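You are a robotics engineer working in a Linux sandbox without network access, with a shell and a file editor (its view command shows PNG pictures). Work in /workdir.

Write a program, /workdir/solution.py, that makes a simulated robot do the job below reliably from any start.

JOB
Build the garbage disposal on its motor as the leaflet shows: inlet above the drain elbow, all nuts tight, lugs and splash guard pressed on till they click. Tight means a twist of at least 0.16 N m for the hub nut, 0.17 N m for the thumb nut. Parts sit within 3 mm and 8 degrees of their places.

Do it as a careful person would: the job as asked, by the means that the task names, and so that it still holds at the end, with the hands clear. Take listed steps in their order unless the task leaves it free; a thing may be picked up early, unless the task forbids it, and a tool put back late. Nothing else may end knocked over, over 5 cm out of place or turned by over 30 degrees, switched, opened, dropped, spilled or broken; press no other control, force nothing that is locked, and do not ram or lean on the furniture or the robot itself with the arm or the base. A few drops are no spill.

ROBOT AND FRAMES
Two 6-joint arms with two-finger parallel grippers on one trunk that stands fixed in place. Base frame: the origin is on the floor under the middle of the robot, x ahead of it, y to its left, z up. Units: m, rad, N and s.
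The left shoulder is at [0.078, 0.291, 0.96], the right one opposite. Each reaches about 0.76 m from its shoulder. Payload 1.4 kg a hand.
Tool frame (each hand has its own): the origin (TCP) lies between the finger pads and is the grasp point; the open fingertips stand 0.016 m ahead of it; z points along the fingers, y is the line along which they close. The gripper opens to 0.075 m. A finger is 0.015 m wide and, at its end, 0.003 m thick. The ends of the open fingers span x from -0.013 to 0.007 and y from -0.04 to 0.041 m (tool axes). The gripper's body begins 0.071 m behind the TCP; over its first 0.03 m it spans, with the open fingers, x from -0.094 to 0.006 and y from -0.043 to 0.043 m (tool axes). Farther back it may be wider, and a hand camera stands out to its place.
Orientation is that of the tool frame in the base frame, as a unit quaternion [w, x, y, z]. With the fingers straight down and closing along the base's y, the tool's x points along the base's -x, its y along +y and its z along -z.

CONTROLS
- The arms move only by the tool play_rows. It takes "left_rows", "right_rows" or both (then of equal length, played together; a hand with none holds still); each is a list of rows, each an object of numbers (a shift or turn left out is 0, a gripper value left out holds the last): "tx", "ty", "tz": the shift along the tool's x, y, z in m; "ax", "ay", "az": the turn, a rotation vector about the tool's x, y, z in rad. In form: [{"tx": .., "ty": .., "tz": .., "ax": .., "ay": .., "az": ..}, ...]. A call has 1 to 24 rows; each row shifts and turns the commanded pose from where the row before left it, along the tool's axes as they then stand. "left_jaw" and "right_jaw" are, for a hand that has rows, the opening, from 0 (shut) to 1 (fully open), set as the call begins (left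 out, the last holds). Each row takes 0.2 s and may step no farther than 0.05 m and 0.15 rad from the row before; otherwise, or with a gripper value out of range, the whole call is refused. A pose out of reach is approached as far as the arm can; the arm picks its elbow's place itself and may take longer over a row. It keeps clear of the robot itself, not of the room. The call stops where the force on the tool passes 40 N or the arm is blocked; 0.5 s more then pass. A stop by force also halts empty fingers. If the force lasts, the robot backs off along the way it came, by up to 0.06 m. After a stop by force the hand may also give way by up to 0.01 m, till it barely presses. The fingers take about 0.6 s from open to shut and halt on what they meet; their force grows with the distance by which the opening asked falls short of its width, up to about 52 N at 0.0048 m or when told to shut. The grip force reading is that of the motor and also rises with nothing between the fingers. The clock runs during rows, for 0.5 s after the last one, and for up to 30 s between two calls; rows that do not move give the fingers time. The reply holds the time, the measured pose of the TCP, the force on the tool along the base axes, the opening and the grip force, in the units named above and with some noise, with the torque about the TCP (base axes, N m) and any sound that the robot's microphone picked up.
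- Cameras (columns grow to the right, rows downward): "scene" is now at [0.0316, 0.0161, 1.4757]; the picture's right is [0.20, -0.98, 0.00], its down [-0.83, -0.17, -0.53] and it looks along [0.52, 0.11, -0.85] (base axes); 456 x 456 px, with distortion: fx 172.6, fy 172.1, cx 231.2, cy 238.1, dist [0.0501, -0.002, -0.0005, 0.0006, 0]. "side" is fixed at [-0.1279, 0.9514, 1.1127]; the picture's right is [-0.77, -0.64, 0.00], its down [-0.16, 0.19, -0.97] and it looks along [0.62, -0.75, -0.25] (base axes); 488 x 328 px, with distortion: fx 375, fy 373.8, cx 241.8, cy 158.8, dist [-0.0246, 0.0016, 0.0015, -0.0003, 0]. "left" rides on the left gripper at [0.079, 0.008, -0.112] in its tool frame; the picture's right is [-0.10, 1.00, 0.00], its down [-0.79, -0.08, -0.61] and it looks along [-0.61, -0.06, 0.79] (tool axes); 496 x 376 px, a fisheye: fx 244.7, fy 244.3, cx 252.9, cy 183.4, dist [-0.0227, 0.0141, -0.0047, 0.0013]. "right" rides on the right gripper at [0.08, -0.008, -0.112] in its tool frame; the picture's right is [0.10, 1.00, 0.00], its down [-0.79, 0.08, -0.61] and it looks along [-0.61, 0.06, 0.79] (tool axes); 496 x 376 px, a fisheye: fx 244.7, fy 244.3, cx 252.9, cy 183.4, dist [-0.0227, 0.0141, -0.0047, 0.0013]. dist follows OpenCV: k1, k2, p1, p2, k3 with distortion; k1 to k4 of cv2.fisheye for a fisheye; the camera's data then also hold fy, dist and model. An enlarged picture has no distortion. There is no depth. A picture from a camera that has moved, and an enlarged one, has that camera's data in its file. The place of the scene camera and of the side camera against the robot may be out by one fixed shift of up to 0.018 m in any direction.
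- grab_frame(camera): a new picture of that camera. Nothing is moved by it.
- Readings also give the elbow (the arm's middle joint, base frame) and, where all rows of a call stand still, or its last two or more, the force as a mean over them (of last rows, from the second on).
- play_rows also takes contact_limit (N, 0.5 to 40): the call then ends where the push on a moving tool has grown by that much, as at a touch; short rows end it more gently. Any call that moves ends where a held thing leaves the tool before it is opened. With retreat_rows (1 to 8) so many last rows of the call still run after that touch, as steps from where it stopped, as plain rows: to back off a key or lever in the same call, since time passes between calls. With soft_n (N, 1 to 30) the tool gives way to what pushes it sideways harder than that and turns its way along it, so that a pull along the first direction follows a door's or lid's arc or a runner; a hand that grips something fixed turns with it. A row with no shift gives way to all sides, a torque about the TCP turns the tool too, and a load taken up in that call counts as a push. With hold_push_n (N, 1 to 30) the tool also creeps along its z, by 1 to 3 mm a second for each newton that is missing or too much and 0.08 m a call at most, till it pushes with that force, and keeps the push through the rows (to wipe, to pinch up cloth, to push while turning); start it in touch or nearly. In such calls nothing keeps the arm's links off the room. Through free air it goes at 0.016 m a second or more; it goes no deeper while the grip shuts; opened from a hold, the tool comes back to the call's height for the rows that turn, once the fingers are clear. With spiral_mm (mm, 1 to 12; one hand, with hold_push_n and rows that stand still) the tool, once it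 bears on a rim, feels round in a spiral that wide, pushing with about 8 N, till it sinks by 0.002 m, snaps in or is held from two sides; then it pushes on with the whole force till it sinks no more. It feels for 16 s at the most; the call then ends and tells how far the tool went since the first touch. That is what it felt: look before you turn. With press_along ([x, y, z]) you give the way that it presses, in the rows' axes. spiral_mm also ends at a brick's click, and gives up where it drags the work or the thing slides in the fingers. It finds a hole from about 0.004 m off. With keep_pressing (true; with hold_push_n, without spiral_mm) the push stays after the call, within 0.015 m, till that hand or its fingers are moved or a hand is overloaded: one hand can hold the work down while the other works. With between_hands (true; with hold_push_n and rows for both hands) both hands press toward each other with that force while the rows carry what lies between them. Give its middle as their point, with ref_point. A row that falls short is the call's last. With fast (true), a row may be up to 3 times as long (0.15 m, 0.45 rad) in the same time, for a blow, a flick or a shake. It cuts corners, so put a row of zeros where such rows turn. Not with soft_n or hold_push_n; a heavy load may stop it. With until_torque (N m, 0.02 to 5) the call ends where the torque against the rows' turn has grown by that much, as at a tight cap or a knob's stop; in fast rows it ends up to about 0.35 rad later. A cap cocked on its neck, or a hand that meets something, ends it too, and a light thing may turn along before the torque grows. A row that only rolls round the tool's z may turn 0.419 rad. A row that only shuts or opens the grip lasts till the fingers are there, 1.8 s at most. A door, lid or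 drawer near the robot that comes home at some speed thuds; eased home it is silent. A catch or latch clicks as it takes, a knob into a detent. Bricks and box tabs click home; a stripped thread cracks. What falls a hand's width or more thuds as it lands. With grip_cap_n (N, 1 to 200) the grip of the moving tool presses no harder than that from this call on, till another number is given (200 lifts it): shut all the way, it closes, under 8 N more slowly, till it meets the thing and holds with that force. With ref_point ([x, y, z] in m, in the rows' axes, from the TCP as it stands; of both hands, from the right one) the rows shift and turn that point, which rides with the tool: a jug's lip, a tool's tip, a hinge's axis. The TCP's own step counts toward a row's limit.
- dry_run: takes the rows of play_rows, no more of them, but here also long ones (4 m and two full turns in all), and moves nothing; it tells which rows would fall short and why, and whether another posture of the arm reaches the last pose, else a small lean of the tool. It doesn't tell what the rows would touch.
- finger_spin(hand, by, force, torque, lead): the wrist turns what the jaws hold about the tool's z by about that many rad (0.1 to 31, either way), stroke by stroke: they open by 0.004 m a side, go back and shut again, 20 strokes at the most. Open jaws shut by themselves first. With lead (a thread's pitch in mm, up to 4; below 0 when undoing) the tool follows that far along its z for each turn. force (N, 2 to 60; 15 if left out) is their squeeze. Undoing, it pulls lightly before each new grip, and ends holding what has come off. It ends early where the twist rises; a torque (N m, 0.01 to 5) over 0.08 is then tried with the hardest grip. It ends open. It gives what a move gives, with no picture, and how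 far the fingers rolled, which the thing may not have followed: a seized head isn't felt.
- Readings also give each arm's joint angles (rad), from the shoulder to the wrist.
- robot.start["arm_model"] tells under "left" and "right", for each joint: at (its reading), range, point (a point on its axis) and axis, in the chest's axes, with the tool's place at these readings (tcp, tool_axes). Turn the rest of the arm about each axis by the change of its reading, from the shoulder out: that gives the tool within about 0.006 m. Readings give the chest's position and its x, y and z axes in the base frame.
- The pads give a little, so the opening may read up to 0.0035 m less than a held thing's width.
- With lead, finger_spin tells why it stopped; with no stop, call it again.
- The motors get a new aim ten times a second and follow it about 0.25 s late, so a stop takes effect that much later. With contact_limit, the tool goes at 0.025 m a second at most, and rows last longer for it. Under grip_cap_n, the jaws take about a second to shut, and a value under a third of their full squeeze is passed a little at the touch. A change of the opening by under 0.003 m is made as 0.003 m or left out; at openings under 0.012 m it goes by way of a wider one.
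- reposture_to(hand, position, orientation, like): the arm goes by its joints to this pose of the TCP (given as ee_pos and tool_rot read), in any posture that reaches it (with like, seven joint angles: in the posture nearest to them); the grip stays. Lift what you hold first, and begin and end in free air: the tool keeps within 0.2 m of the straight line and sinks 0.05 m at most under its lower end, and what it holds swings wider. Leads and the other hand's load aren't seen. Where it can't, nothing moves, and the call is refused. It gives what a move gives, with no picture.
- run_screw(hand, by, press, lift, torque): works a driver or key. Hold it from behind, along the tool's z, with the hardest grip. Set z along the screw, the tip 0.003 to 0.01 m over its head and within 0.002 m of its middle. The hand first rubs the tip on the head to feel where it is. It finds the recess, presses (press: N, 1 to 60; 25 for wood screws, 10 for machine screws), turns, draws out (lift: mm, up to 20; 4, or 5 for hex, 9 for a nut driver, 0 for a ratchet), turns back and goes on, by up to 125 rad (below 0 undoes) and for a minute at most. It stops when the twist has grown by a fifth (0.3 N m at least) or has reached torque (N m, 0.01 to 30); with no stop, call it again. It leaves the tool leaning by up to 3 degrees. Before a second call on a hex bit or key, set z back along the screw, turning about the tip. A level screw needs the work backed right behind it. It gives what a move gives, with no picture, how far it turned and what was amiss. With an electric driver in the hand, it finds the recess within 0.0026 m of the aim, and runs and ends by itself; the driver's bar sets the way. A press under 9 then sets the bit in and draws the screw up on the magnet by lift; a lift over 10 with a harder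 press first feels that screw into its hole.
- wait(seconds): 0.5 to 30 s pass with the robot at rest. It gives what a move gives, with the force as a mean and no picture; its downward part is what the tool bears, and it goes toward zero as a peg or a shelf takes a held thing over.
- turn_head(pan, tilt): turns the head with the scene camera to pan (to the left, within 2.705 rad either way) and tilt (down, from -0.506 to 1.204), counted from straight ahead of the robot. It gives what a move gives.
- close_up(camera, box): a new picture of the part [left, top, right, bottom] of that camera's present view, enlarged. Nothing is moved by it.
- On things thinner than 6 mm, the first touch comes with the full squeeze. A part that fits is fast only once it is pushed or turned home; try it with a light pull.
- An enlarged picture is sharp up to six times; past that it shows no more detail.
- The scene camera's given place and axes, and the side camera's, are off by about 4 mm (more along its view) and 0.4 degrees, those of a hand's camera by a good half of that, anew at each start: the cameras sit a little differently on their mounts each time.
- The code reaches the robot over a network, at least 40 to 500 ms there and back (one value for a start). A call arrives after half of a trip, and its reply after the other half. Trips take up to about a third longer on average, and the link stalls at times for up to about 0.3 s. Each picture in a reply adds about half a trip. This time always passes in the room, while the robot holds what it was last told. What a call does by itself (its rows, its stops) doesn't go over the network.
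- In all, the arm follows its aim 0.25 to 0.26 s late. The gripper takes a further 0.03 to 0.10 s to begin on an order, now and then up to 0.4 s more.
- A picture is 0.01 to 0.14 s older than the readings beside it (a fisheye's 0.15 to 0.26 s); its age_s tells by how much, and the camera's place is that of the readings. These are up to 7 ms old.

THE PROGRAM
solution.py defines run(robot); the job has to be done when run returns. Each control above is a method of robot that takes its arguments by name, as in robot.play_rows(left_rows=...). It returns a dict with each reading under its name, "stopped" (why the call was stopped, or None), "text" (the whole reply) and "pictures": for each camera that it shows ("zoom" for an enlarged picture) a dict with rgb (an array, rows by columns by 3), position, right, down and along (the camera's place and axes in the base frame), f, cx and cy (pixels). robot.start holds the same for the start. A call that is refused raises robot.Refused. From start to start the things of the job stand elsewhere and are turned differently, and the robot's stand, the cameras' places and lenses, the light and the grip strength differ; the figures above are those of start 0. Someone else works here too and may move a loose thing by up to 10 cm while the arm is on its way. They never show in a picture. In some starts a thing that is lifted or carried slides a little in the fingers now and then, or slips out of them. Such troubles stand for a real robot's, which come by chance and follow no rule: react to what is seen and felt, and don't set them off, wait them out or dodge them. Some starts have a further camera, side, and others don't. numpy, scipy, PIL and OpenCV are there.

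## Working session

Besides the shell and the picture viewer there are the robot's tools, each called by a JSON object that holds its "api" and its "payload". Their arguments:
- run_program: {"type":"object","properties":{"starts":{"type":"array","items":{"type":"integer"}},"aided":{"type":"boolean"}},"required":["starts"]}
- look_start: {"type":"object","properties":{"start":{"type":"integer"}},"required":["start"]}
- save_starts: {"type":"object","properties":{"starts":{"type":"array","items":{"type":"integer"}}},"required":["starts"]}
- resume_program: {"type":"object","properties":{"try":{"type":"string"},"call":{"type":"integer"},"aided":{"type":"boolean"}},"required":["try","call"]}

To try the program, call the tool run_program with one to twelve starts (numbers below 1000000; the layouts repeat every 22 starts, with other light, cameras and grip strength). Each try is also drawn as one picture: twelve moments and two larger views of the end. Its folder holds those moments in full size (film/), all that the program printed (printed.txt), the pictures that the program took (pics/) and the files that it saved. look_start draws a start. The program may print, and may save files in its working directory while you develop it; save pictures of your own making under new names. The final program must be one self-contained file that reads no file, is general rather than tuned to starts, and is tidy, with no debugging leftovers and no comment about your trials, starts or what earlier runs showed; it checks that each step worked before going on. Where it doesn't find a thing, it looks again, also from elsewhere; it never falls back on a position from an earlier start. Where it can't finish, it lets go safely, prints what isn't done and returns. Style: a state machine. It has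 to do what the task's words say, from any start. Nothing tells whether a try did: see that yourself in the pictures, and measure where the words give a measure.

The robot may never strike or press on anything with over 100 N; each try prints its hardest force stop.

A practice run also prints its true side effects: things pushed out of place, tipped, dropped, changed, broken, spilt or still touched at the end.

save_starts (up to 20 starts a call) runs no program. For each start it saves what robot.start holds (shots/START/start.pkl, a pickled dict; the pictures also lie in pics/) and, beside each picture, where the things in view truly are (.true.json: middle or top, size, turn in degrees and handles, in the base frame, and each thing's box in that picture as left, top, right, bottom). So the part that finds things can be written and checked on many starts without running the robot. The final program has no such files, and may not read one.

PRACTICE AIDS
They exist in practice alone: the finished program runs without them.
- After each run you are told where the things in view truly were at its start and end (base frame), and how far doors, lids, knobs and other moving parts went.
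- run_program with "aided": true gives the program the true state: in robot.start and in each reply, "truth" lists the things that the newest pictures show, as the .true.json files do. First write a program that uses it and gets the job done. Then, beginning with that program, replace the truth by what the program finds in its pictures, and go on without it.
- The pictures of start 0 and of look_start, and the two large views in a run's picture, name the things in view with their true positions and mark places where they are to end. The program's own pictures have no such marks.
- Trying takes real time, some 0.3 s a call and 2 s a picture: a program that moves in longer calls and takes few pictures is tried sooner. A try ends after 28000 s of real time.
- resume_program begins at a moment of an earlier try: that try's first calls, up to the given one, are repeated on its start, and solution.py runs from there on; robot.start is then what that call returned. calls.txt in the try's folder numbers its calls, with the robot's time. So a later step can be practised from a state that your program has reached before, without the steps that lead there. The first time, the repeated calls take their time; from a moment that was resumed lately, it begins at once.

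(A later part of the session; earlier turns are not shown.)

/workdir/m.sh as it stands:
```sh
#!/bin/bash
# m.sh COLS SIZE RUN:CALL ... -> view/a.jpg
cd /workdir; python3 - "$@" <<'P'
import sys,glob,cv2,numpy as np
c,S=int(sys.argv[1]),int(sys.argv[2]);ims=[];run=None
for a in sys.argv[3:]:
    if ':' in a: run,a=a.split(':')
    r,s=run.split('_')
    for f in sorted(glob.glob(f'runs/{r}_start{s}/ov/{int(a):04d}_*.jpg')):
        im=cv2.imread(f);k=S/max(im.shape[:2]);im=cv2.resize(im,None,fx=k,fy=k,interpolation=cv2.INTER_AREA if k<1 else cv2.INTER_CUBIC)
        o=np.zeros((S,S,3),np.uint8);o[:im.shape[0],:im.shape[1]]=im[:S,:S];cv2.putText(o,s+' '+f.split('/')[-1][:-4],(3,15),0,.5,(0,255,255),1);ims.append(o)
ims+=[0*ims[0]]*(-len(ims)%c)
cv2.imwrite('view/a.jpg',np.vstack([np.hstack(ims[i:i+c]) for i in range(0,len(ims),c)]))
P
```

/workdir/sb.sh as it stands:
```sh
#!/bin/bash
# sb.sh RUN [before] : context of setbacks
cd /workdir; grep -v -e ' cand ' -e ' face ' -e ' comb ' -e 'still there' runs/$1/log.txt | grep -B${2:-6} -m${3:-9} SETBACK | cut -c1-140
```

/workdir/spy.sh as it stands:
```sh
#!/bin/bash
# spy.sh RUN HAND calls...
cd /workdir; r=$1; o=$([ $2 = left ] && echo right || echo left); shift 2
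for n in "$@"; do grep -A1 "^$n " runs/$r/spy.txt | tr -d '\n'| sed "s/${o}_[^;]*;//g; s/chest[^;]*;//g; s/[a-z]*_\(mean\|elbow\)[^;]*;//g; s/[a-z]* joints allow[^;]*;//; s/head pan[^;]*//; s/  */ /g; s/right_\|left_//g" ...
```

View /workdir/view/a.jpg

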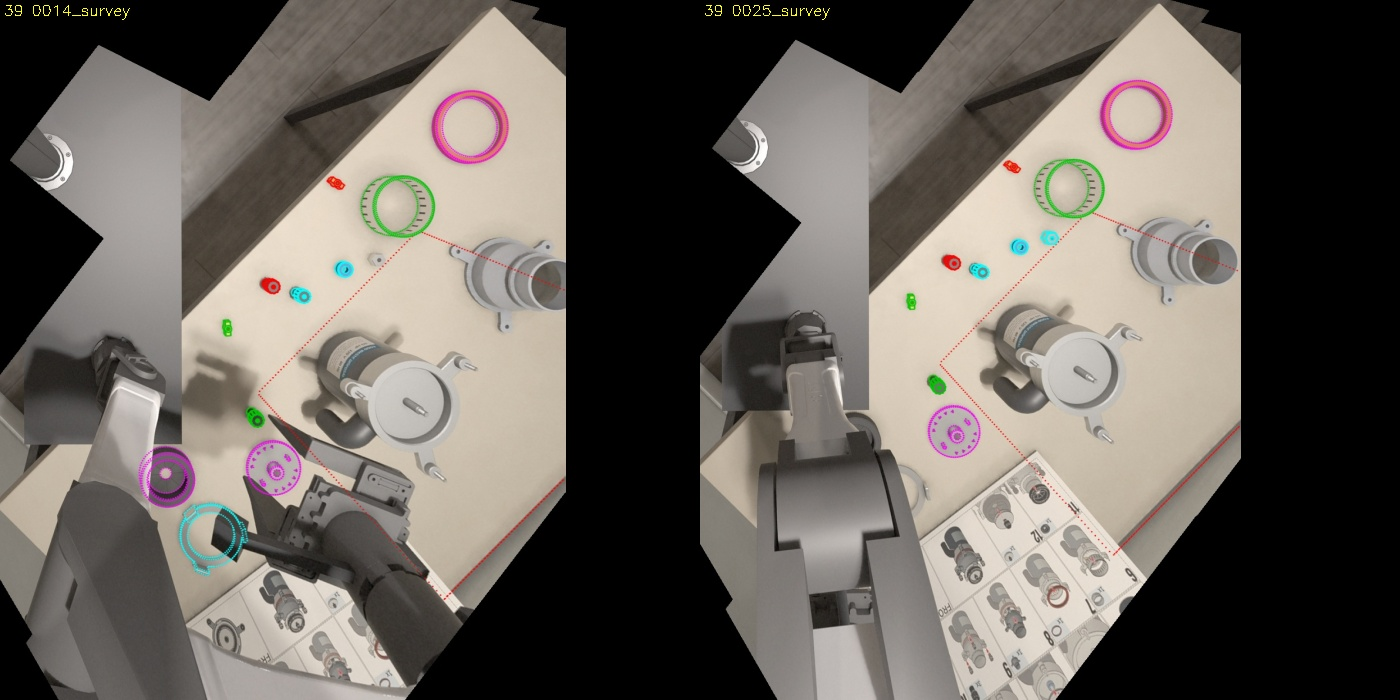

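```bash
cd /workdir; grep -v -e ' cand ' -e ' face ' runs/035_start39/log.txt | sed -n 5,60p | cut -c1-170; grep -h ' leaflet ' runs/03[25]*/log.txt | head -40
```

```text
4 4 travel right 3 (220.6 -349.7 1012.6 y90 l180.0) [1.2 -2.2 -1.6 | -0.0 -0.2 -0.5]
5 4 leaflet 0.638 (465.8 -263.9 756.6 y-44 l0.6) 315 -0.163 0.318
14 4 survey ['motor', 'hopper', 'stopper', 'hub nut']
14 4 straighten -17.2 0.154 0.414
15 24 travel right 10 (80.3 -466.9 1012.6 y0 l180.0) [0.5 -0.1 -0.0 | 0.0 -0.2 -0.4]
25 24 still there lug 0.865 82
25 24 still there seal 0.894 125
25 24 still there gasket 0.84 691
25 24 still there lug 0.789 78
25 24 still there grind ring 0.76 634
25 24 still there thumb nut 0.762 196
25 24 still there turntable 0.852 590
25 24 still there thumb nut 0.737 183
25 24 still there thumb nut 0.73 203
25 24 still there mounting ring 0.388 658
25 24 still there splash guard 0.284 571
25 24 survey ['motor', 'hopper', 'mounting ring', 'splash guard', 'stopper']
25 24 == calibrate None real 85 cpu 28
26 43 travel left 12 (373.5 -22.8 1000.0 y-46 l157.1) [0.4 2.3 -2.1 | 0.1 -0.3 -0.0]
27 43 self left 0.603 498 [-14.3 10.9 -3.6 | 1.1 1.4 -2.2]
28 45 travel left 4 (303.1 -78.7 1000.0 y-92 l157.1) [0.6 -1.0 -0.5 | -0.1 -0.2 0.0]
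29 45 self left 0.565 516 [1.8 1.3 -0.2 | 0.3 0.2 0.0]
30 49 travel left 8 (431.4 45.9 1000.0 y0 l157.1) [2.5 -0.1 2.1 | -0.0 -0.4 -0.1]
31 49 self left 0.626 417 [-3.8 -2.1 0.5 | 0.0 -0.1 -0.0]
32 53 travel left 13 (209.2 351.4 1011.3 y76 l177.9) [-2.5 -1.7 1.5 | -0.3 0.3 0.3]
33 56 travel right 11 (354.0 -359.6 1000.0 y-11 l159.9) [1.7 -0.8 -1.1 | -0.1 -0.2 0.1]
34 56 self right 0.517 493 [-15.0 8.9 1.1 | 2.6 -0.6 -4.3]
35 60 travel right 12 (307.6 -130.6 1000.0 y-0 l159.9) [0.4 2.5 -3.9 | -0.3 -0.1 0.5]
36 60 self right 0.685 648 [-4.8 0.4 -1.8 | -0.8 0.3 -0.4]
37 64 travel right 13 (354.0 -240.4 1000.0 y-90 l180.0) [0.6 0.5 -0.5 | 0.0 0.4 -0.4]
38 64 self right 0.578 521 [4.7 -3.3 2.0 | 0.4 0.6 0.2]
38 64 == hunt None real 128 cpu 31
39 70 travel right 17 (168.7 -579.6 1000.0 y0 l159.9) [-0.2 -2.5 -0.0 | -0.2 -0.3 -0.1]
41 70 comb right [160.0 -640.0 740.0] 59.9 ['motor', 'hopper', 'stopper']
42 70 comb right [80.0 -560.0 740.0] 28.7 ['motor', 'hopper']
43 70 comb right [200.0 -780.0 740.0] 21.5 ['motor', 'hopper']
44 70 comb right [40.0 -720.0 740.0] 4.5 ['motor', 'hopper']
45 70 comb right [-20.0 -560.0 740.0] 2.95 ['motor', 'hopper']
46 70 comb right [320.0 -700.0 740.0] 2.83 ['motor', 'hopper']
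47 70 comb right [220.0 -900.0 740.0] 2.1 ['motor', 'hopper']
48 70 comb right [180.0 -620.0 740.0] 1.3 ['motor', 'hopper']
49 70 comb right [380.0 -840.0 740.0] 0.393 ['motor', 'hopper']
50 139 travel right 8 (73.7 -465.7 1014.0 y120 l178.6) [-2.3 -0.3 1.6 | -0.2 0.1 0.0]
51 142 travel left 8 (307.6 130.6 1000.0 y-34 l159.9) [2.5 1.3 -0.9 | 0.1 -0.2 0.3]
52 142 self left 0.563 441 [-3.4 1.0 2.7 | -0.5 -0.2 0.1]
53 142 comb left [420.0 20.0 740.0] 20.9 ['motor', 'hopper']
54 142 comb left [280.0 -100.0 740.0] 14.7 ['motor', 'hopper']
55 142 comb left [540.0 160.0 740.0] 13.5 ['motor', 'hopper']
56 142 comb left [280.0 -240.0 740.0] 5.93 ['motor', 'hopper']
57 142 comb left [680.0 240.0 740.0] 5.55 ['motor', 'hopper']
58 142 comb left [440.0 -140.0 740.0] 3.55 ['motor', 'hopper']
59 142 comb left [360.0 80.0 740.0] 2.5 ['motor', 'hopper']
60 142 comb left [580.0 0.0 740.0] 2.34 ['motor', 'hopper']
61 142 comb left [780.0 240.0 740.0] 1.01 ['motor', 'hopper']
62 142 comb left [480.0 220.0 740.0] 0.899 ['motor', 'hopper']
63 142 comb left [220.0 -20.0 740.0] 0.753 ['motor', 'hopper']
5 8 leaflet 0.984 (728.5 -199.2 754.5 y1 l0.2) 315 -0.066 0.249
16 19 leaflet 0.991 (640.6 3.7 755.4 y-4 l0.0) 315 -0.0536 0.223
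5 8 leaflet 0.947 (731.9 382.3 756.5 y51 l0.3) 315 -0.0372 0.256
5 8 leaflet 0.967 (793.6 -196.8 755.1 y-4 l0.5) 315 -0.104 0.215
5 5 leaflet 0.983 (675.8 50.6 759.5 y-7 l0.5) 315 -0.0495 0.234
5 5 leaflet 0.99 (774.9 -199.5 762.3 y-1 l0.4) 315 -0.0807 0.233
5 6 leaflet 0.971 (793.4 -196.9 755.2 y-4 l0.6) 315 -0.108 0.214
5 4 leaflet 0.638 (465.8 -263.9 756.6 y-44 l0.6) 315 -0.163 0.318
```

```bash
cd /workdir; ls shots | tr '\n' ' '; ls dev; cat src/c_vision.py
```

```text
0 1 10 11 12 13 14 15 16 17 18 19 2 20 21 3 4 5 6 7 8 9 all.pkl
cfg.json
data
dims.json
e1.pkl
e1.py
e1b.py
fake.py
finger.json
fkplot.py
g1.py
g2.py
g3.py
harness.py
k1.py
kin0.py
lay.py
leaf.json
leaf.py
lib.py
models.py
mont.py
overview.py
p1.py
r1.py
s1.py
set1.pkl
set2.pkl
show1.py
sv0.py
sv1.py
sv2.py
t1.py
t2.py
t3.py
t4.py
tail.py
x1.py
x2.py
x3.py
x4.py
x_arm.py
x_base.py
x_e1.py
x_e1b.py
x_hp.py
x_osc.py


# ---------------------------------------------------------------- pictures

class View:
    """An undistorted picture and the pose T of its camera (x right, y down, z along)."""

    def __init__(self, rgb, T, f, cx, cy):
        self.rgb, self.T, self.f, self.c = rgb, T, f, np.array([cx, cy], float)
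        self.log = np.log(rgb.astype(np.float32) + 14)
        self.cache = {}

    def project(self, X):
        P = apply(inv(self.T), X)
        return self.f * P[..., :2] / np.maximum(P[..., 2:], 1e-3) + self.c

    def rays(self, uv):
        d = (np.asarray(uv, float) - self.c) / self.f
        return np.concatenate([d, np.ones(d.shape[:-1] + (1,))], axis=-1) @ self.T[:3, :3].T

    def on_plane(self, uv, z):
        d = self.rays(uv)
        return self.T[:3, 3] + d * ((z - self.T[2, 3]) / d[..., 2:])

    def scale_at(self, X):
        """Pixels to the metre at a point."""
        return self.f / max(apply(inv(self.T), X)[2], 0.02)

    def inside(self, uv, margin=3):
        h, w = self.rgb.shape[:2]
        return (uv >= margin).all(-1) & (uv[..., 0] < w - margin) & (uv[..., 1] < h - margin)

    def smooth(self, blur):
        """The blurred log picture, and the grain of its edge response at each pixel."""
        if blur not in self.cache:
            img = cv2.GaussianBlur(self.log, (0, 0), blur)
            step = max(1, int(round(blur)))
            response = sharp_steps(img[::3, ::step])
            level = img.mean(2)
            bins = np.clip((level - 2.6) / 0.3, 0, 9)
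            sampled = bins[::3, ::step][:, 4:-4].astype(int)
            centres = [b for b in range(10) if (sampled == b).sum() > 150]
            grain = [np.percentile(response[sampled == b], 40) for b in centres]
            grain = np.interp(bins, np.array(centres) + 0.5, grain).astype(np.float32)
            self.cache[blur] = img, np.maximum(grain, 0.002)
        return self.cache[blur]


def camera_pose(picture):
    axes = np.array([picture['right'], picture['down'], picture['along']], float).T
    u, _, v = np.linalg.svd(axes)
    return pose(picture['position'], u @ v)


def lens_pixels(picture, P):
    """Pixels of points given in the camera's frame, through the lens of a whole picture."""
    r = np.hypot(P[..., 0], P[..., 1]) + 1e-9
    k = picture.get('dist', np.zeros(5))
    if picture.get('model') == 'fisheye':
        t = np.arctan2(r, P[..., 2])
        g = t * (1 + k[0] * t ** 2 + k[1] * t ** 4 + k[2] * t ** 6 + k[3] * t ** 8) / r
        a, b = P[..., 0] * g, P[..., 1] * g
    else:
        z = np.maximum(P[..., 2], 1e-3)
        x, y = P[..., 0] / z, P[..., 1] / z
        s = np.minimum(x * x + y * y, 6)
        g = 1 + k[0] * s + k[1] * s * s
        a = x * g + 2 * k[2] * x * y + k[3] * (s + 2 * x * x)
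        b = y * g + 2 * k[3] * x * y + k[2] * (s + 2 * y * y)
    return np.stack([picture['f'] * a + picture['cx'], picture.get('fy', picture['f']) * b + picture['cy']], -1)


def box_round(picture, P, radius):
    """The square of a whole picture that holds a ball at P in the camera's frame."""
    across = np.cross(P, [0, 1, 0]) / np.hypot(P[0], P[2])
    down = np.cross(P, across) / norm(P)
    uv = lens_pixels(picture, P + radius * np.array([across, -across, down, -down]))
    size = np.array(picture['rgb'].shape[1::-1])
    half = np.clip(np.ptp(uv, axis=0).max() / 2, size.max() / 12, size.min() / 2)
    middle = np.clip((uv.max(0) + uv.min(0)) / 2, half, size - half)
    return [float(x) for x in (*(middle - half), *(middle + half))]


def straightened(picture, f=300.0, size=(560, 440)):
    """The pinhole picture, with its focal length and middle, of a whole picture with a lens."""
    c = (np.array(size) - 1) / 2
    P = np.dstack([(np.dstack(np.meshgrid(*map(np.arange, size))) - c) / f, np.ones(size[::-1])])
    at = lens_pixels(picture, P).astype(np.float32)
    return cv2.remap(picture['rgb'], at, None, cv2.INTER_CUBIC, borderMode=cv2.BORDER_REPLICATE), f, c[0], c[1]


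def sharp_steps(lines):
    """Strength of sharp steps along lines [line, place, colour]; soft shadow edges give none."""
    g = lines[:, 2:] - lines[:, :-2]
    ridge = g[:, 3:-3] - 0.5 * (g[:, :-6] + g[:, 6:])
    agree = np.where(ridge * g[:, 3:-3] > 0, np.minimum(np.abs(ridge), np.abs(g[:, 3:-3])), 0)
    return np.sqrt((agree ** 2).mean(2))


# ---------------------------------------------------------------- fitting meshes to pictures

def hidden(view, X, solids):
    """Which points lie behind a face of one of the (mesh, pose) pairs."""
    eye = view.T[:3, 3]
    uv = view.project(X).astype(np.float32)
    result = np.zeros(len(X), bool)
    for mesh, T in solids:
        local_eye = apply(inv(T), eye)
        front = ((local_eye - mesh.quads[:, 0]) * mesh.quad_normals).sum(1) > 0
        Q, N = mesh.quads[front], mesh.quad_normals[front]
        corners = view.project(apply(T, Q)).astype(np.float32)
        lo, hi = corners.min(1), corners.max(1)
        i, j = np.nonzero((uv[:, :1] >= lo[:, 0]) & (uv[:, :1] <= hi[:, 0])
                          & (uv[:, 1:] >= lo[:, 1]) & (uv[:, 1:] <= hi[:, 1]))
        side = np.roll(corners, -1, axis=1)[j] - corners[j]
        to = uv[i, None] - corners[j]
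        within = (side[..., 0] * to[..., 1] - side[..., 1] * to[..., 0] <= 1e-4).all(1)
        depth = ((Q[j, 0] - apply(inv(T), X[i])) * N[j]).sum(1)
        result[i[within & (depth > 0.12 * MM)]] = True
    return result


def outline(view, mesh, T, others=(), count=500):
    """Points on the mesh's visible edges (its own frame), their directions, and where they lie on which edge."""
    eye = apply(inv(T), view.T[:3, 3])
    facing = ((eye - mesh.ends[:, :1]) * mesh.normals).sum(2) > 0
    edges = np.flatnonzero((facing[:, 0] != facing[:, 1]) | (mesh.crease & facing.any(1)))
    uv = view.project(apply(T, mesh.ends[edges]))
    length = norm(uv[:, 1] - uv[:, 0]) * view.inside(uv.mean(1), -60)
    total = np.cumsum(length)
    at = np.arange(0.5, total[-1], max(total[-1] / (1.6 * count), 2.0))
    k = np.searchsorted(total, at)
    part = 1 - (total[k] - at) / length[k]
    ends = mesh.ends[edges[k]]
    along = ends[:, 1] - ends[:, 0]
    X = ends[:, 0] + part[:, None] * along
    world = apply(T, X)
    keep = view.inside(view.project(world)) & ~hidden(view, world, [(mesh, T), *others])
    return X[keep], (along / norm(along)[:, None])[keep], edges[k][keep], part[keep]


def edge_normals(view, T, X, along):
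    uv = view.project(apply(T, X))
    t = view.project(apply(T, X + 1e-4 * along)) - uv
    t /= norm(t)[:, None] + 1e-12
    return uv, np.c_[-t[:, 1], t[:, 0]]


def edge_jacobian(view, T, X, normal):
    """How far, in pixels along its normal, each point moves under a nudge of T."""
    world = apply(T, X)
    P = apply(inv(view.T), world)
    g = np.c_[normal, -(normal * P[:, :2]).sum(1) / P[:, 2]] * (view.f / P[:, 2:])
    g = g @ view.T[:3, :3].T
    return np.c_[g, np.cross(world - T[:3, 3], g)]


def edge_evidence(view, uv, normal, reach, blur):
    """For each point, how surely (0 to 1) a sharp edge crosses its normal at each step, and exactly where."""
    img, grain = view.smooth(blur)
    step = max(1.0, blur)
    n = int(np.ceil(reach / step))
    t = np.arange(-n - 5, n + 6) * step
    tangent = np.c_[normal[:, 1], -normal[:, 0]]
    lines = 0
    for s in (-2 * step, 0, 2 * step):
        at = ((uv + s * tangent)[:, None] + t[:, None] * normal[:, None]).astype(np.float32)
        lines = lines + cv2.remap(img, at, None, cv2.INTER_LINEAR, borderMode=cv2.BORDER_REPLICATE) / 3
    s = sharp_steps(lines)
    floor = cv2.remap(grain, uv[:, None].astype(np.float32), None, cv2.INTER_NEAREST,
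                      borderMode=cv2.BORDER_REPLICATE) * 3.5 + 0.008
    left, mid, right = s[:, :-2], s[:, 1:-1], s[:, 2:]
    peak = (mid > left) & (mid >= right)
    offset = np.where(peak, 0.5 * (left - right) / np.minimum(left - 2 * mid + right, -1e-9), 0)
    ratio = (mid / floor) ** 3
    return peak * ratio / (1 + ratio), t[5:-5] + offset * step


def match(evidence, place, shift, width):
    """Each point's likely edge offset near its shift, and the trust in it."""
    w = evidence * np.exp(-0.5 * ((place - shift[:, None]) / width) ** 2)
    total = w.sum(1)
    return (w * place).sum(1) / (total + 1e-9), total / (total + 0.15)


def edge_map(view, shrink):
    """Sharp edges of the shrunken picture, one layer for each of eight directions."""
    key = ('map', shrink)
    if key not in view.cache:
        img = cv2.GaussianBlur(view.log, (0, 0), 1.1)
        img = img - 0.9 * cv2.GaussianBlur(img, (0, 0), 3.0)
        gx, gy = (cv2.Sobel(img, cv2.CV_32F, *d, scale=0.25) for d in ((1, 0), (0, 1)))
        xx, yy, xy = (cv2.blur((g * h).mean(2), (3, 3)) for g, h in ((gx, gx), (gy, gy), (gx, gy)))
        power = np.hypot(xx - yy, 2 * xy)
        strength = power / (power + (3.0 * view.smooth(1.0)[1] + 0.008) ** 2)
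        angle = 0.5 * np.arctan2(2 * xy, xx - yy)
        size = (view.rgb.shape[1] // shrink, view.rgb.shape[0] // shrink)
        layers = []
        for k in range(8):
            layer = (strength * np.cos(angle - k * np.pi / 8) ** 12).astype(np.float32)
            layer = cv2.dilate(layer, np.ones((shrink | 1, shrink | 1), np.uint8))
            layer = cv2.resize(layer[:size[1] * shrink, :size[0] * shrink], size, interpolation=cv2.INTER_AREA)
            layers.append(layer - 0.7 * cv2.blur(layer, (13, 13)))
        view.cache[key] = np.array(layers)
    return view.cache[key]


def sweep(view, mesh, T, others, reach, shrink, best=2):
    """Slides the mesh's outline over the picture; gives the best (score, pixel shift) pairs."""
    X, along = outline(view, mesh, T, others, 160)[:2]
    if len(X) < 20:
        return []
    uv, normal = edge_normals(view, T, X, along)
    n = int(np.ceil(reach / shrink)) + 1
    layers = np.pad(edge_map(view, shrink), ((0, 0), (n, n + 1), (n, n + 1)))
    windows = np.lib.stride_tricks.sliding_window_view(layers, (2 * n + 1, 2 * n + 1), axis=(1, 2))
    k = np.round(np.arctan2(normal[:, 1], normal[:, 0]) * 8 / np.pi).astype(int) % 8
    u, v = ((uv + 0.5) // shrink).astype(int).T
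    score = windows[k, v, u].mean(0)
    peaks = np.argwhere(score >= cv2.dilate(score, np.ones((5, 5), np.uint8)))
    peaks = peaks[np.argsort(-score[tuple(peaks.T)])[:best]]
    return [(score[tuple(p)], (p[::-1] - n) * float(shrink)) for p in peaks]


class Fit:
    """A mesh's pose T, its covariance, and the share of its outline that the picture bears out."""

    def __init__(self, T, cov, score, points):
        self.T, self.cov, self.score, self.points = T, cov, score, points


def refine(view, mesh, T, prior, cov, others=(), widths=(6, 3, 1.5)):
    """Draws the mesh's edges onto those of the picture, held loosely to a prior pose."""
    stiff = np.linalg.inv(cov)
    for width in widths:
        X, along = outline(view, mesh, T, others, 250 if width > 2 else 500)[:2]
        if len(X) < 20:
            return Fit(T, cov, 0.0, 0)
        uv, normal = edge_normals(view, T, X, along)
        J = edge_jacobian(view, T, X, normal)
        evidence, place = edge_evidence(view, uv, normal, 3.5 * width, 1.5 if width > 4 else 1.0)
        away = apart(T, prior)
        d = np.zeros(6)
        for w in width * np.array([1, 1, 0.8, 0.8, 0.65, 0.65, 0.55, 0.55]):
            target, trust = match(evidence, place, J @ d, w)
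            weight = trust * min(1.0, 60 / len(X)) / (0.5 * w) ** 2
            H = J.T @ (weight[:, None] * J) + stiff
            d = np.linalg.solve(H, J.T @ (weight * target) - stiff @ away)
        T = nudge(T, d)
    near = evidence * np.exp(-0.5 * ((place - (J @ d)[:, None]) / 1.2) ** 2)
    return Fit(T, np.linalg.inv(H), near.max(1).mean(), len(X))


def locate(view, mesh, prior, cov, others=(), yaws=(0.0,), tries=3):
    """Finds a mesh in a picture, within about three deviations of the prior pose."""
    middle = apply(prior, mesh.middle)
    scale = view.scale_at(middle)
    ray = middle - view.T[:3, 3]
    ray /= norm(ray)
    lever = np.c_[np.eye(3), -skew(middle - prior[:3, 3])]
    P = apply(inv(view.T), middle)
    A = np.c_[np.eye(2), -P[:2] / P[2]] * scale @ view.T[:3, :3].T @ lever
    S = A @ cov @ A.T
    gain = cov @ A.T @ np.linalg.inv(S + np.eye(2))
    reach = min(3 * np.sqrt(np.linalg.eigvalsh(S)[1]) + 4, 260)
    shrink = int(np.clip(max(mesh.radius * scale / 45, reach / 45), 2, 5))
    rest = cov - gain @ A @ cov
    depth = ray @ lever @ rest @ lever.T @ ray
    depth_step = 1.5 * shrink / (mesh.radius * scale) * P[2]
    steps = min(int(2.5 * np.sqrt(depth) / depth_step + 0.3), 3)
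    found = []
    for yaw in yaws:
        start = prior @ flat(0, 0, 0, yaw)
        for k in range(-steps, steps + 1):
            push = rest @ lever.T @ ray / (depth + 1e-14) * k * depth_step
            for score, shift in sweep(view, mesh, nudge(start, push), others, reach, shrink):
                cost = 0.002 * shift @ np.linalg.solve(S + 9 * np.eye(2), shift)
                found.append((score - cost, start, push + gain @ shift))
    found.sort(key=lambda c: -c[0])
    best = Fit(prior, cov, 0.0, 0)
    for score, start, d in found[:tries]:
        if score < 0.6 * found[0][0]:
            break
        fit = refine(view, mesh, nudge(start, d), start, cov, others, (2.0 * shrink, 1.0 * shrink, 1.5))
        if fit.score > best.score:
            best = fit
    return best
```

```bash
cd /workdir; cat src/d_kin.py src/e_arm.py
```

```text
# ---------------------------------------------------------------- arm geometry

SIDES = {'left': 1, 'right': -1}
UPPER_ARM, FOREARM = np.array([0, 0, 0.264]), np.array([0.245, 0, 0.06])
WRIST, HAND = np.array([0, 0, -0.074]), np.array([-0.044, 0, -0.1663])
LIMITS = np.array([[-2.5, 2.5], [-1.53, 2.05], [-1.53, 1.48], [-3.1, -0.035], [-1.53, 1.53], [-2.05, 2.05]])


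def arm_base(side):
    return np.array([0.06, 0.3 * side, 0.96])


def chain(a, side):
    """A point on each joint's axis, the axes, and the pose of the TCP."""
    points, axes, p, R = [], [], arm_base(side), np.eye(3)
    for angle, axis, link in zip(a, (2, 1, 1, 1, 0, 2), ((0.02, 0, 0), UPPER_ARM, FOREARM, WRIST, (0, 0, 0), HAND)):
        points.append(p)
        axes.append(R[:, axis])
        R = R @ rot(axis, angle)
        p = p + R @ link
    return np.array(points), np.array(axes), pose(p, R @ FINGERS_DOWN)


def solve_arm(T, side):
    """Joint angles for a pose of the TCP, and the reach in m that is left to spare (below 0: out of reach)."""
    R = T[:3, :3] @ FINGERS_DOWN
    knuckle = T[:3, 3] - R @ HAND - arm_base(side)
    swing = np.arctan2(knuckle[1], knuckle[0])
    M = rot(2, -swing) @ R
    pitch = np.arctan2(M[0, 2], M[2, 2])
    r = np.hypot(*knuckle[:2]) - 0.02 - WRIST[2] * np.sin(pitch)
    z = knuckle[2] - WRIST[2] * np.cos(pitch)
    upper, fore, span = norm(UPPER_ARM), norm(FOREARM), np.hypot(r, z)
    bend = np.arccos(np.clip((span ** 2 - upper ** 2 - fore ** 2) / (2 * upper * fore), -1, 1))
    shoulder = np.arctan2(r, z) - np.arctan2(fore * np.sin(bend), upper + fore * np.cos(bend))
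    elbow = bend - np.arctan2(FOREARM[0], FOREARM[2])
    a = np.array([swing, shoulder, elbow, pitch - shoulder - elbow, -np.arcsin(np.clip(M[1, 2], -1, 1)),
                  np.arctan2(M[1, 0], M[1, 1])])
    room = np.minimum(a - LIMITS[:, 0], LIMITS[:, 1] - a).min()
    return a, min(upper + fore - span, 0.2 * room)


def bent(a, least):
    """The posture a, with its elbow bent by at least so much."""
    more = max(least - a[2] - np.arctan2(FOREARM[0], FOREARM[2]), 0)
    return a + more * np.array([0, -0.5, 1, -0.5, 0, 0])


def within_reach(T, side):
    """T, or a pose near it that neither stretches the arm nor brings a joint to its end."""
    a = np.clip(bent(solve_arm(T, side)[0], 0.15), LIMITS[:, 0] + 0.008, LIMITS[:, 1] - 0.008)
    return chain(a, side)[2]


def joint_loads(a):
    """Rough gravity torques (N m) on the six joints."""
    upper, fore, hand = a[1], a[1] + a[2], a[1] + a[2] + a[3]
    wrist = -1.5 * np.sin(hand)
    elbow = wrist + 4.6 * np.cos(fore) + 1.1 * np.sin(fore)
    return np.array([0, elbow + 8.1 * np.sin(upper), elbow, wrist, -0.65 * np.sin(a[4]) * np.cos(hand), 0])


class Calibration:
    """Maps what an arm reads to where its hand truly is; learnt from the views of the hand's camera.

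    The errors are: joint offsets, a nudge of the base, a nudge of the tool, and the give of the joints under load."""

    PRIOR = np.r_[np.array([0.7, 0.7, 1, 3.5, 2.5, 2.5]) * DEG, [25 * MM] * 2, 8 * MM, [0.6 * DEG] * 3,
                  [1.5 * MM] * 3, [0.4 * DEG] * 3, np.array([0, 0.1, 0.1, 0.6, 1, 0]) * DEG + 1e-9]
    PLAY = spread(1.5, 0.35)

    def __init__(self, side, first):
        self.side, self.errors = side, np.zeros(24)
        self.sightings = [(solve_arm(first, side)[0], first, spread((12, 12, 8), 6))]
        self.base = self.tool = np.eye(4)
        self.update()

    def bend(self, a):
        return self.errors[:6] + self.errors[18:] * joint_loads(a)

    def true_pose(self, a):
        return self.base @ chain(a + self.bend(a), self.side)[2] @ self.tool

    def angles(self, T):
        """The angles to be read with the hand truly at T, and the reach left to spare."""
        a, spare = solve_arm(inv(self.base) @ T @ inv(self.tool), self.side)
        a = a - self.bend(a - self.bend(a))
        return a, min(spare, 0.2 * np.minimum(a - LIMITS[:, 0], LIMITS[:, 1] - a).min())

    def slopes(self, a):
        points, axes, T = chain(a + self.bend(a), self.side)
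        joints = np.r_[np.cross(axes, T[:3, 3] - points).T, axes.T]
        base = np.eye(6)
        base[:3, 3:] = -skew(T[:3, 3] - arm_base(self.side))
        return np.c_[joints, base, np.kron(np.eye(2), T[:3, :3]), joints * joint_loads(a)]

    def doubt(self, a):
        """Covariance of the hand's true pose."""
        J = self.slopes(a)
        return J @ self.cov @ J.T + self.PLAY

    def learn(self, a, T, cov):
        self.sightings.append((a, T, cov + self.PLAY))
        self.update()

    def update(self):
        for round_ in range(3):
            H, g = np.diag(self.PRIOR ** -2), -self.errors / self.PRIOR ** 2
            for a, T, cov in self.sightings:
                miss, J, W = apart(T, self.true_pose(a)), self.slopes(a), np.linalg.inv(cov)
                if round_:
                    W = W / (1 + miss @ W @ miss / 20)
                H, g = H + J.T @ W @ J, g + J.T @ W @ miss
            self.cov = np.linalg.inv(H)
            self.errors = self.errors + self.cov @ g
            centre = pose(arm_base(self.side))
            self.base = nudge(centre, self.errors[6:12]) @ inv(centre)
            self.tool = nudge(np.eye(4), self.errors[12:18])


# ---------------------------------------------------------------- one arm with its hand and camera

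FULL_GAP = 0.075
ROW_KEYS = ('tx', 'ty', 'tz', 'ax', 'ay', 'az')
QUIVER = np.array([0.007, 0.011, -0.008, 0.008, -0.010, 0.010])
STIFFNESS = np.array([80, 80, 80, 10, 10, 10])
MOST_GIVE = 0.097


class Setback(Exception):
    """A step did not work out; the job goes on by looking and trying again. The thing, if any, may lie elsewhere."""

    def __init__(self, text, thing=None):
        super().__init__(text)
        self.thing = thing


class Arm:
    """Poses are true ones, as far as the calibration knows them. Moves are relative to where the hand has got to."""

    def __init__(self, robot, name):
        self.robot, self.name, self.side = robot, name, SIDES[name]
        self.base = arm_base(self.side)
        self.held = self.hold = self.grip = None
        self.clicked = self.trusted = False
        self.take(robot.start)
        self.restart()
        self.model = Calibration(self.side, self.read)
        self.lens = robot.start['pictures'][name]
        self.mount = inv(self.read) @ camera_pose(self.lens)

    def take(self, reply):
        w, x, y, z = reply[self.name + '_tool_rot']
        self.read = pose(reply[self.name + '_ee_pos'], Rotation.from_quat([x, y, z, w]).as_matrix())
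        self.angles = solve_arm(self.read, self.side)[0]
        self.gap = reply[self.name + '_finger_gap']
        self.force, self.twist = np.array(reply[self.name + '_force']), reply[self.name + '_ft_torque'][2]
        self.clicked |= any(sound in str(reply.get('heard')) for sound in ('snap', 'click'))
        if reply.get('heard'): note('HEARD', reply['heard'])  #DBG
        return reply

    def restart(self):
        """Takes the commanded pose to be the measured one."""
        self.aim, self.lead = self.read, np.zeros(6)

    @property
    def T(self):
        return self.model.true_pose(self.angles)

    @property
    def load(self):
        """The pose of the held thing."""
        return self.T @ self.hold

    def spare(self, T):
        return self.model.angles(T)[1]

    # ---- moving

    def follow(self, postures, step=0.025, gap=None, before=0, after=0, learn=0.0, **options):
        """Leads the hand through a list of joint angles, with still rows before and after. In free air, the share
        learn of what it then falls short by is added to all later commands. False if a torque ended it."""
        turn = 0.44 if options.get('fast') else 0.145
        aims = [self.aim] * before
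        for a in postures:
            start = aims[-1] if aims else self.aim
            d = apart(within_reach(nudge(chain(a, self.side)[2], self.lead), self.side), start)
            n = int(np.ceil(max(norm(d[:3]) / step, norm(d[3:]) / turn, 1e-6)))
            aims += [nudge(start, d * k / n) for k in range(1, n + 1)]
        aims += aims[-1:] * after
        if gap is not None:
            options[self.name + '_jaw'] = float(np.clip(gap / FULL_GAP, 0, 1))
        for first in range(0, len(aims), 24):
            rows = []
            for aim in aims[first:first + 24]:
                D, self.aim = inv(self.aim) @ aim, aim
                rows.append(dict(zip(ROW_KEYS, map(float, np.r_[D[:3, 3], rot_log(D[:3, :3])]))))
            try:
                stopped = self.take(self.robot.play_rows(**{self.name + '_rows': rows}, **options))['stopped']
            except self.robot.Refused as refusal:
                stopped = 'was refused a move: %s' % refusal
            if stopped:
                self.restart()
                if 'torque grew' in stopped:
                    return False
                lost = self.held if 'left the tool' in stopped else None
                if lost:
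                    lost.T, lost.squash, self.held = self.load, 1.0, None
                raise Setback('the %s arm %s' % (self.name, stopped), lost)
        if learn:
            self.lead = self.lead + learn * apart(chain(postures[-1], self.side)[2], self.read)
        return True

    def move(self, *poses, **options):
        """Goes in straight lines through the poses."""
        return self.follow([self.model.angles(T)[0] for T in poses], **options)

    def shift(self, d, **options):
        return self.move(shifted(self.T, d), **options)

    def settle(self, T, learn=0.6, **options):
        """Goes to T and quivers there, less and less, so that the joints' friction does not hold it off."""
        a = self.model.angles(T)[0]
        return self.follow([a + k * QUIVER for k in (1, -0.8, 0.6, -0.4, 0.2, 0)], 0.02, learn=learn, **options)

    def arrive(self, T, tries=4, **options):
        """Settles at T in free air, and does so again while the hand is still off it."""
        for _ in range(tries):
            self.settle(T, 0.8, **options)
            note('   arrive', apart(self.T, T))  #DBG
            if norm(apart(T, self.T)[:3]) < 2.5 * MM:
                break

    def jiggle(self, start, end, step=2.5 * MM, **options):
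        """Goes slowly from one pose to another, with a slight quiver."""
        n = 1 + int(norm(end[:3, 3] - start[:3, 3]) / step)
        return self.follow([self.model.angles(blend(start, end, k / n))[0] + (k < n) * 0.5 * (-1) ** k * QUIVER
                            for k in range(1, n + 1)], **options)

    def pushing(self, T, force):
        """The angles to ask for, so that the soft joints hold the hand at T while its tips push with the force."""
        a = self.model.angles(T)[0]
        points, axes, hand = chain(a, self.side)
        return a + np.cross(axes, apply(hand, (0, 0, 0.012)) - points) @ force / STIFFNESS

    def give(self, T, force, now=True):
        """How far the command for such a push lies from the hand. Past MOST_GIVE the arm counts as blocked."""
        return norm(apart(self.model.true_pose(self.pushing(T, force)), self.T if now else T)[:3])

    def jaws(self, gap, force=200.0):
        rows = 1 + int(abs(gap - self.gap) / 0.03) + (4 if force < 200 else 1 if gap == 0 else 0)
        return self.follow([], gap=gap, before=rows, grip_cap_n=force)

    # ---- seeing

    def own_solids(self):
        T = self.T
        return [(fingers_mesh(self.gap), T), (PALM, T), PLATFORM_SOLID]

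    def wide_view(self):
        picture = self.robot.grab_frame(camera=self.name)['pictures'][self.name]
        rgb, f, cx, cy = straightened(picture)
        return View(rgb, self.T @ self.mount, f, cx, cy)

    def close_view(self, centre, radius):
        eye = self.T @ self.mount
        box = box_round(self.lens, apply(inv(eye), centre), radius)
        picture = self.robot.close_up(camera=self.name, box=box)['pictures']['zoom']
        return View(picture['rgb'], eye, picture['f'], picture['cx'], picture['cy'])

    def find_fingers(self):
        """Measures how the camera sits against the open fingers."""
        T = self.T
        view = self.close_view(apply(T, (0, 0, -0.02)), 0.075)
        fit = locate(view, fingers_mesh(self.gap), T, carried(spread(2.5, 0.2), view.T[:3, 3], T[:3, 3]), [(PALM, T)])
        note('fingers', self.name, fit.score, apart(inv(fit.T) @ view.T, self.mount))  #DBG
        if fit.score > 0.45:
            self.mount = inv(fit.T) @ view.T
        return fit.score > 0.45

    def find_self(self, things):
        """Improves the calibration by a view of things whose places are known."""
        view, T = self.wide_view(), self.T
        hand = pose(T[:3, 3])
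        solids = [(t.kind.mesh, inv(hand) @ t.T) for t in things
                  if t is not self.held and view.inside(view.project(t.at), -30)]
        if len(solids) < 2:
            return False
        scene = joined(solids)
        scene.middle, scene.radius = apply(view.T, (0, 0, 0.25)) - T[:3, 3], 0.15
        doubt = self.model.doubt(self.angles)
        unsure = doubt[3:, 3:].trace() > (2.5 * DEG) ** 2
        others = self.own_solids() + ([(self.held.mesh, self.load)] if self.held else [])
        fit = locate(view, scene, hand, 2 * doubt, others, np.array([0, -3, 3, -6, 6]) * DEG if unsure else (0,))
        fit = refine(view, scene, fit.T, hand, spread(20, 5), others, (3, 1.5))
        note('self', self.name, fit.score, fit.points, apart(hand @ inv(fit.T) @ T, T))  #DBG
        if fit.score < 0.5 or fit.points < 120:
            return False
        self.model.learn(self.angles, hand @ inv(fit.T) @ T, 3 * fit.cov)
        return True
```

```bash
cd /workdir; ./sb.sh 035_start24 14 4
```

```text
247 394 carrier 0.808 [-0.1 0.0 0.4 | -0.1 -0.1 -0.2]
247 394 part lug 0.839 162 [1.9 -0.0 -2.0 | -0.0 -1.8 0.6]
247 394 == choose lug real 842 cpu 72
247 394 == plan hub nut real 842 cpu 72
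247 394 plan hub nut 1.57 left 38 1.6 True
247 394 == fetch hub nut real 842 cpu 72
248 400 travel left 16 (354.5 263.0 794.9 y7 l142.0) [-2.5 0.6 -4.9 | 0.1 0.5 -0.1]
249 400 self left 0.619 292 [0.5 0.3 -1.7 | -0.0 0.1 -0.0]
250 400 sight hub nut 0.839 652 [-2.5 0.3 2.7 | 0.1 0.4 -0.2]
251 403    arrive [3.9 1.2 4.8 | 0.2 -1.4 0.4]
252 405    arrive [4.3 1.4 3.9 | 0.6 -1.3 0.5]
253 407    arrive [4.0 1.8 3.6 | 0.5 -1.4 0.4]
254 409    arrive [4.1 1.2 3.2 | 0.5 -1.2 0.5]
255 410 STOPPED stopped in row 3 (left hand): the force on the tool passed its limit at 40 N (the readings are from after the stop); the com
255 410 SETBACK the left arm stopped in row 3 (left hand): the force on the tool passed its limit at 40 N (the readings are from after the s
--
257 412 == review hub nut real 874 cpu 73
258 416 travel left 15 (103.4 448.1 1012.1 y129 l174.3) [-1.6 -1.2 1.0 | 0.5 -0.5 0.3]
267 416 survey []
267 416 == choose hub nut real 893 cpu 75
267 416 == plan hub nut real 893 cpu 75
267 416 plan hub nut 1.76 left 44 1.8 True
267 416 == fetch hub nut real 893 cpu 76
268 426 travel left 18 (353.8 262.9 794.4 y7 l136.0) [-0.1 2.2 -2.1 | 0.4 -0.1 0.2]
269 426 self left 0.616 297 [0.7 0.2 -1.2 | -0.2 0.2 -0.1]
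270 426 sight hub nut 0.816 634 [-0.6 0.7 1.2 | 0.2 -0.2 -0.2]
271 430    arrive [-0.6 -1.2 -0.7 | -0.3 0.1 -0.1]
272 432 at grasp [-0.6 0.6 -1.1 | -0.1 -0.1 -0.1]
273 433 gap 0.0215 [-0.7 0.5 -1.1 | -0.1 -0.1 -0.1]
274 435 STOPPED stopped in row 3 (left hand): the held thing left the tool; the commanded pose is now the measured one
274 435 SETBACK the left arm stopped in row 3 (left hand): the held thing left the tool; the commanded pose is now the measured one
--
479 798 hold thumb nut 0.706 390 1 [0.0 0.0 0.0 | -0.0 0.0 -0.0]
480 802   sink to 1 [0.9 2.0 5.8 | 0.0 -0.4 -0.1] [15.8 -3.0 4.6]
481 803   turn 0.287 [-0.0 1.4 0.7 | 0.2 -0.6 -0.0] 0.0241 0.13 True
483 806 == inspect thumb nut real 1731 cpu 105
484 806 assembly 0.599 207 [0.1 1.2 0.9 | -0.4 -0.0 0.0]
484 806 part thumb nut 0.692 390 [1.5 0.9 4.1 | -0.4 -0.1 -2.1]
484 806 == screw thumb nut real 1733 cpu 105
484 806 wrench left 15 2.4
485 809 travel left 5 (562.1 288.5 961.2 y4 l165.0) [-1.9 -1.3 -6.3 | -0.2 1.3 0.0]
486 809 assembly 0.511 264 [2.6 1.5 -0.8 | -0.5 0.2 0.4]
487 811    arrive [-0.4 -0.4 1.1 | 0.1 -0.0 -0.0]
488 813 == run_down thumb nut real 1743 cpu 106
489 815   back [11.2 0.7 4.7 | -0.3 -3.1 -0.1]
490 817 STOPPED stopped in row 2 (left hand): the held thing left the tool; the commanded pose is now the measured one
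490 817 SETBACK the left arm stopped in row 2 (left hand): the held thing left the tool; the commanded pose is now the measured one
490 817 == recover thumb nut real 1751 cpu 106
492 820 == review thumb nut real 1756 cpu 106
493 821 STOPPED stopped in row 3 (left hand): the force on the tool passed its limit at 40 N (the readings are from after the stop); the com
493 821 SETBACK the left arm stopped in row 3 (left hand): the force on the tool passed its limit at 40 N (the readings are from after the s
```

```bash
cd /workdir; ./m.sh 3 480 035_start24:250 2>/dev/null; ./m.sh 3 480 035_24:250 270 267 484 486 479; ./spy.sh 035_start24 left 248 251 254 255 273 274 | cut -c1-480
```

```text
248 play_rows {'rows': 17, 'jaw': 0.49333333333333335} t: 399.6; ee_pos: [0.352, 0.261, 0.8112]; tool_rot: [0.368, -0.079, 0.926, 0.015]; force: [0.5, 0.8, 0.9]; ft_torque: [-0.03, 0.05, -0.01]; finger_gap: 0.037; finger_force: 0.1; joint angles: [0.222, 0.005, 0.0, 2.763, -0.351, 1.806, 0.302]; 

251 play_rows {'rows': 6, 'jaw': 0.49333333333333335} t: 402.9; ee_pos: [0.3508, 0.2632, 0.7949]; tool_rot: [0.373, -0.079, 0.924, 0.018]; force: [-1.1, -0.7, 2.1]; ft_torque: [0.08, -0.05, 0.05]; finger_gap: 0.037; finger_force: 0.2; joint angles: [0.22, 0.094, 0.0, 2.796, -0.48, 1.813, 0.297]; 

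254 play_rows {'rows': 6, 'jaw': 0.49333333333333335} t: 408.7; ee_pos: [0.351, 0.2631, 0.7933]; tool_rot: [0.372, -0.079, 0.925, 0.021]; force: [-8.5, 0.3, 9.4]; ft_torque: [0.37, -1.09, 0.21]; finger_gap: 0.037; finger_force: 0.2; joint angles: [0.223, 0.105, 0.0, 2.796, -0.487, 1.82, 0.298]; 

255 play_rows {'rows': 6} t: 409.9; ee_pos: [0.3388, 0.2609, 0.7699]; tool_rot: [0.339, -0.076, 0.938, 0.014]; force: [-1.0, -1.1, 1.5]; ft_torque: [0.09, 0.18, 0.07]; finger_gap: 0.037; finger_force: 0.0; joint angles: [0.218, 0.201, 0.0, 2.8, -0.522, 1.784, 0.305]; ; stops so far: 1, the hardest at 40 N; stopped in row 3 (left hand): the force on the tool passed its limit at 40 N (the readings are from after the stop); the commanded pose is now the measured one

273 play_rows {'rows': 3, 'grip_cap_n': 200.0, 'jaw': 0.0} t: 433.2; ee_pos: [0.3462, 0.2623, 0.7753]; tool_rot: [0.416, -0.076, 0.906, 0.017]; force: [-0.2, -0.9, 0.3]; ft_torque: [0.01, -0.02, 0.04]; finger_gap: 0.0215; finger_force: 50.9; joint angles: [0.248, 0.267, 0.0, 2.908, -0.855, 1.85, 0.293]; ; stops so far: 1, the hardest at 40 N

274 play_rows {'rows': 3} t: 435.1; ee_pos: [0.3441, 0.263, 0.8081]; tool_rot: [0.412, -0.076, 0.908, 0.019]; force: [-0.5, -1.2, 1.1]; ft_torque: [0.06, 0.03, 0.0]; finger_gap: 0.0; finger_force: 39.3; joint angles: [0.248, 0.007, 0.0, 2.885, -0.564, 1.85, 0.293]; ; stops so far: 1, the hardest at 40 N; stopped in row 3 (left hand): the held thing left the tool; the commanded pose is now the measured one
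```

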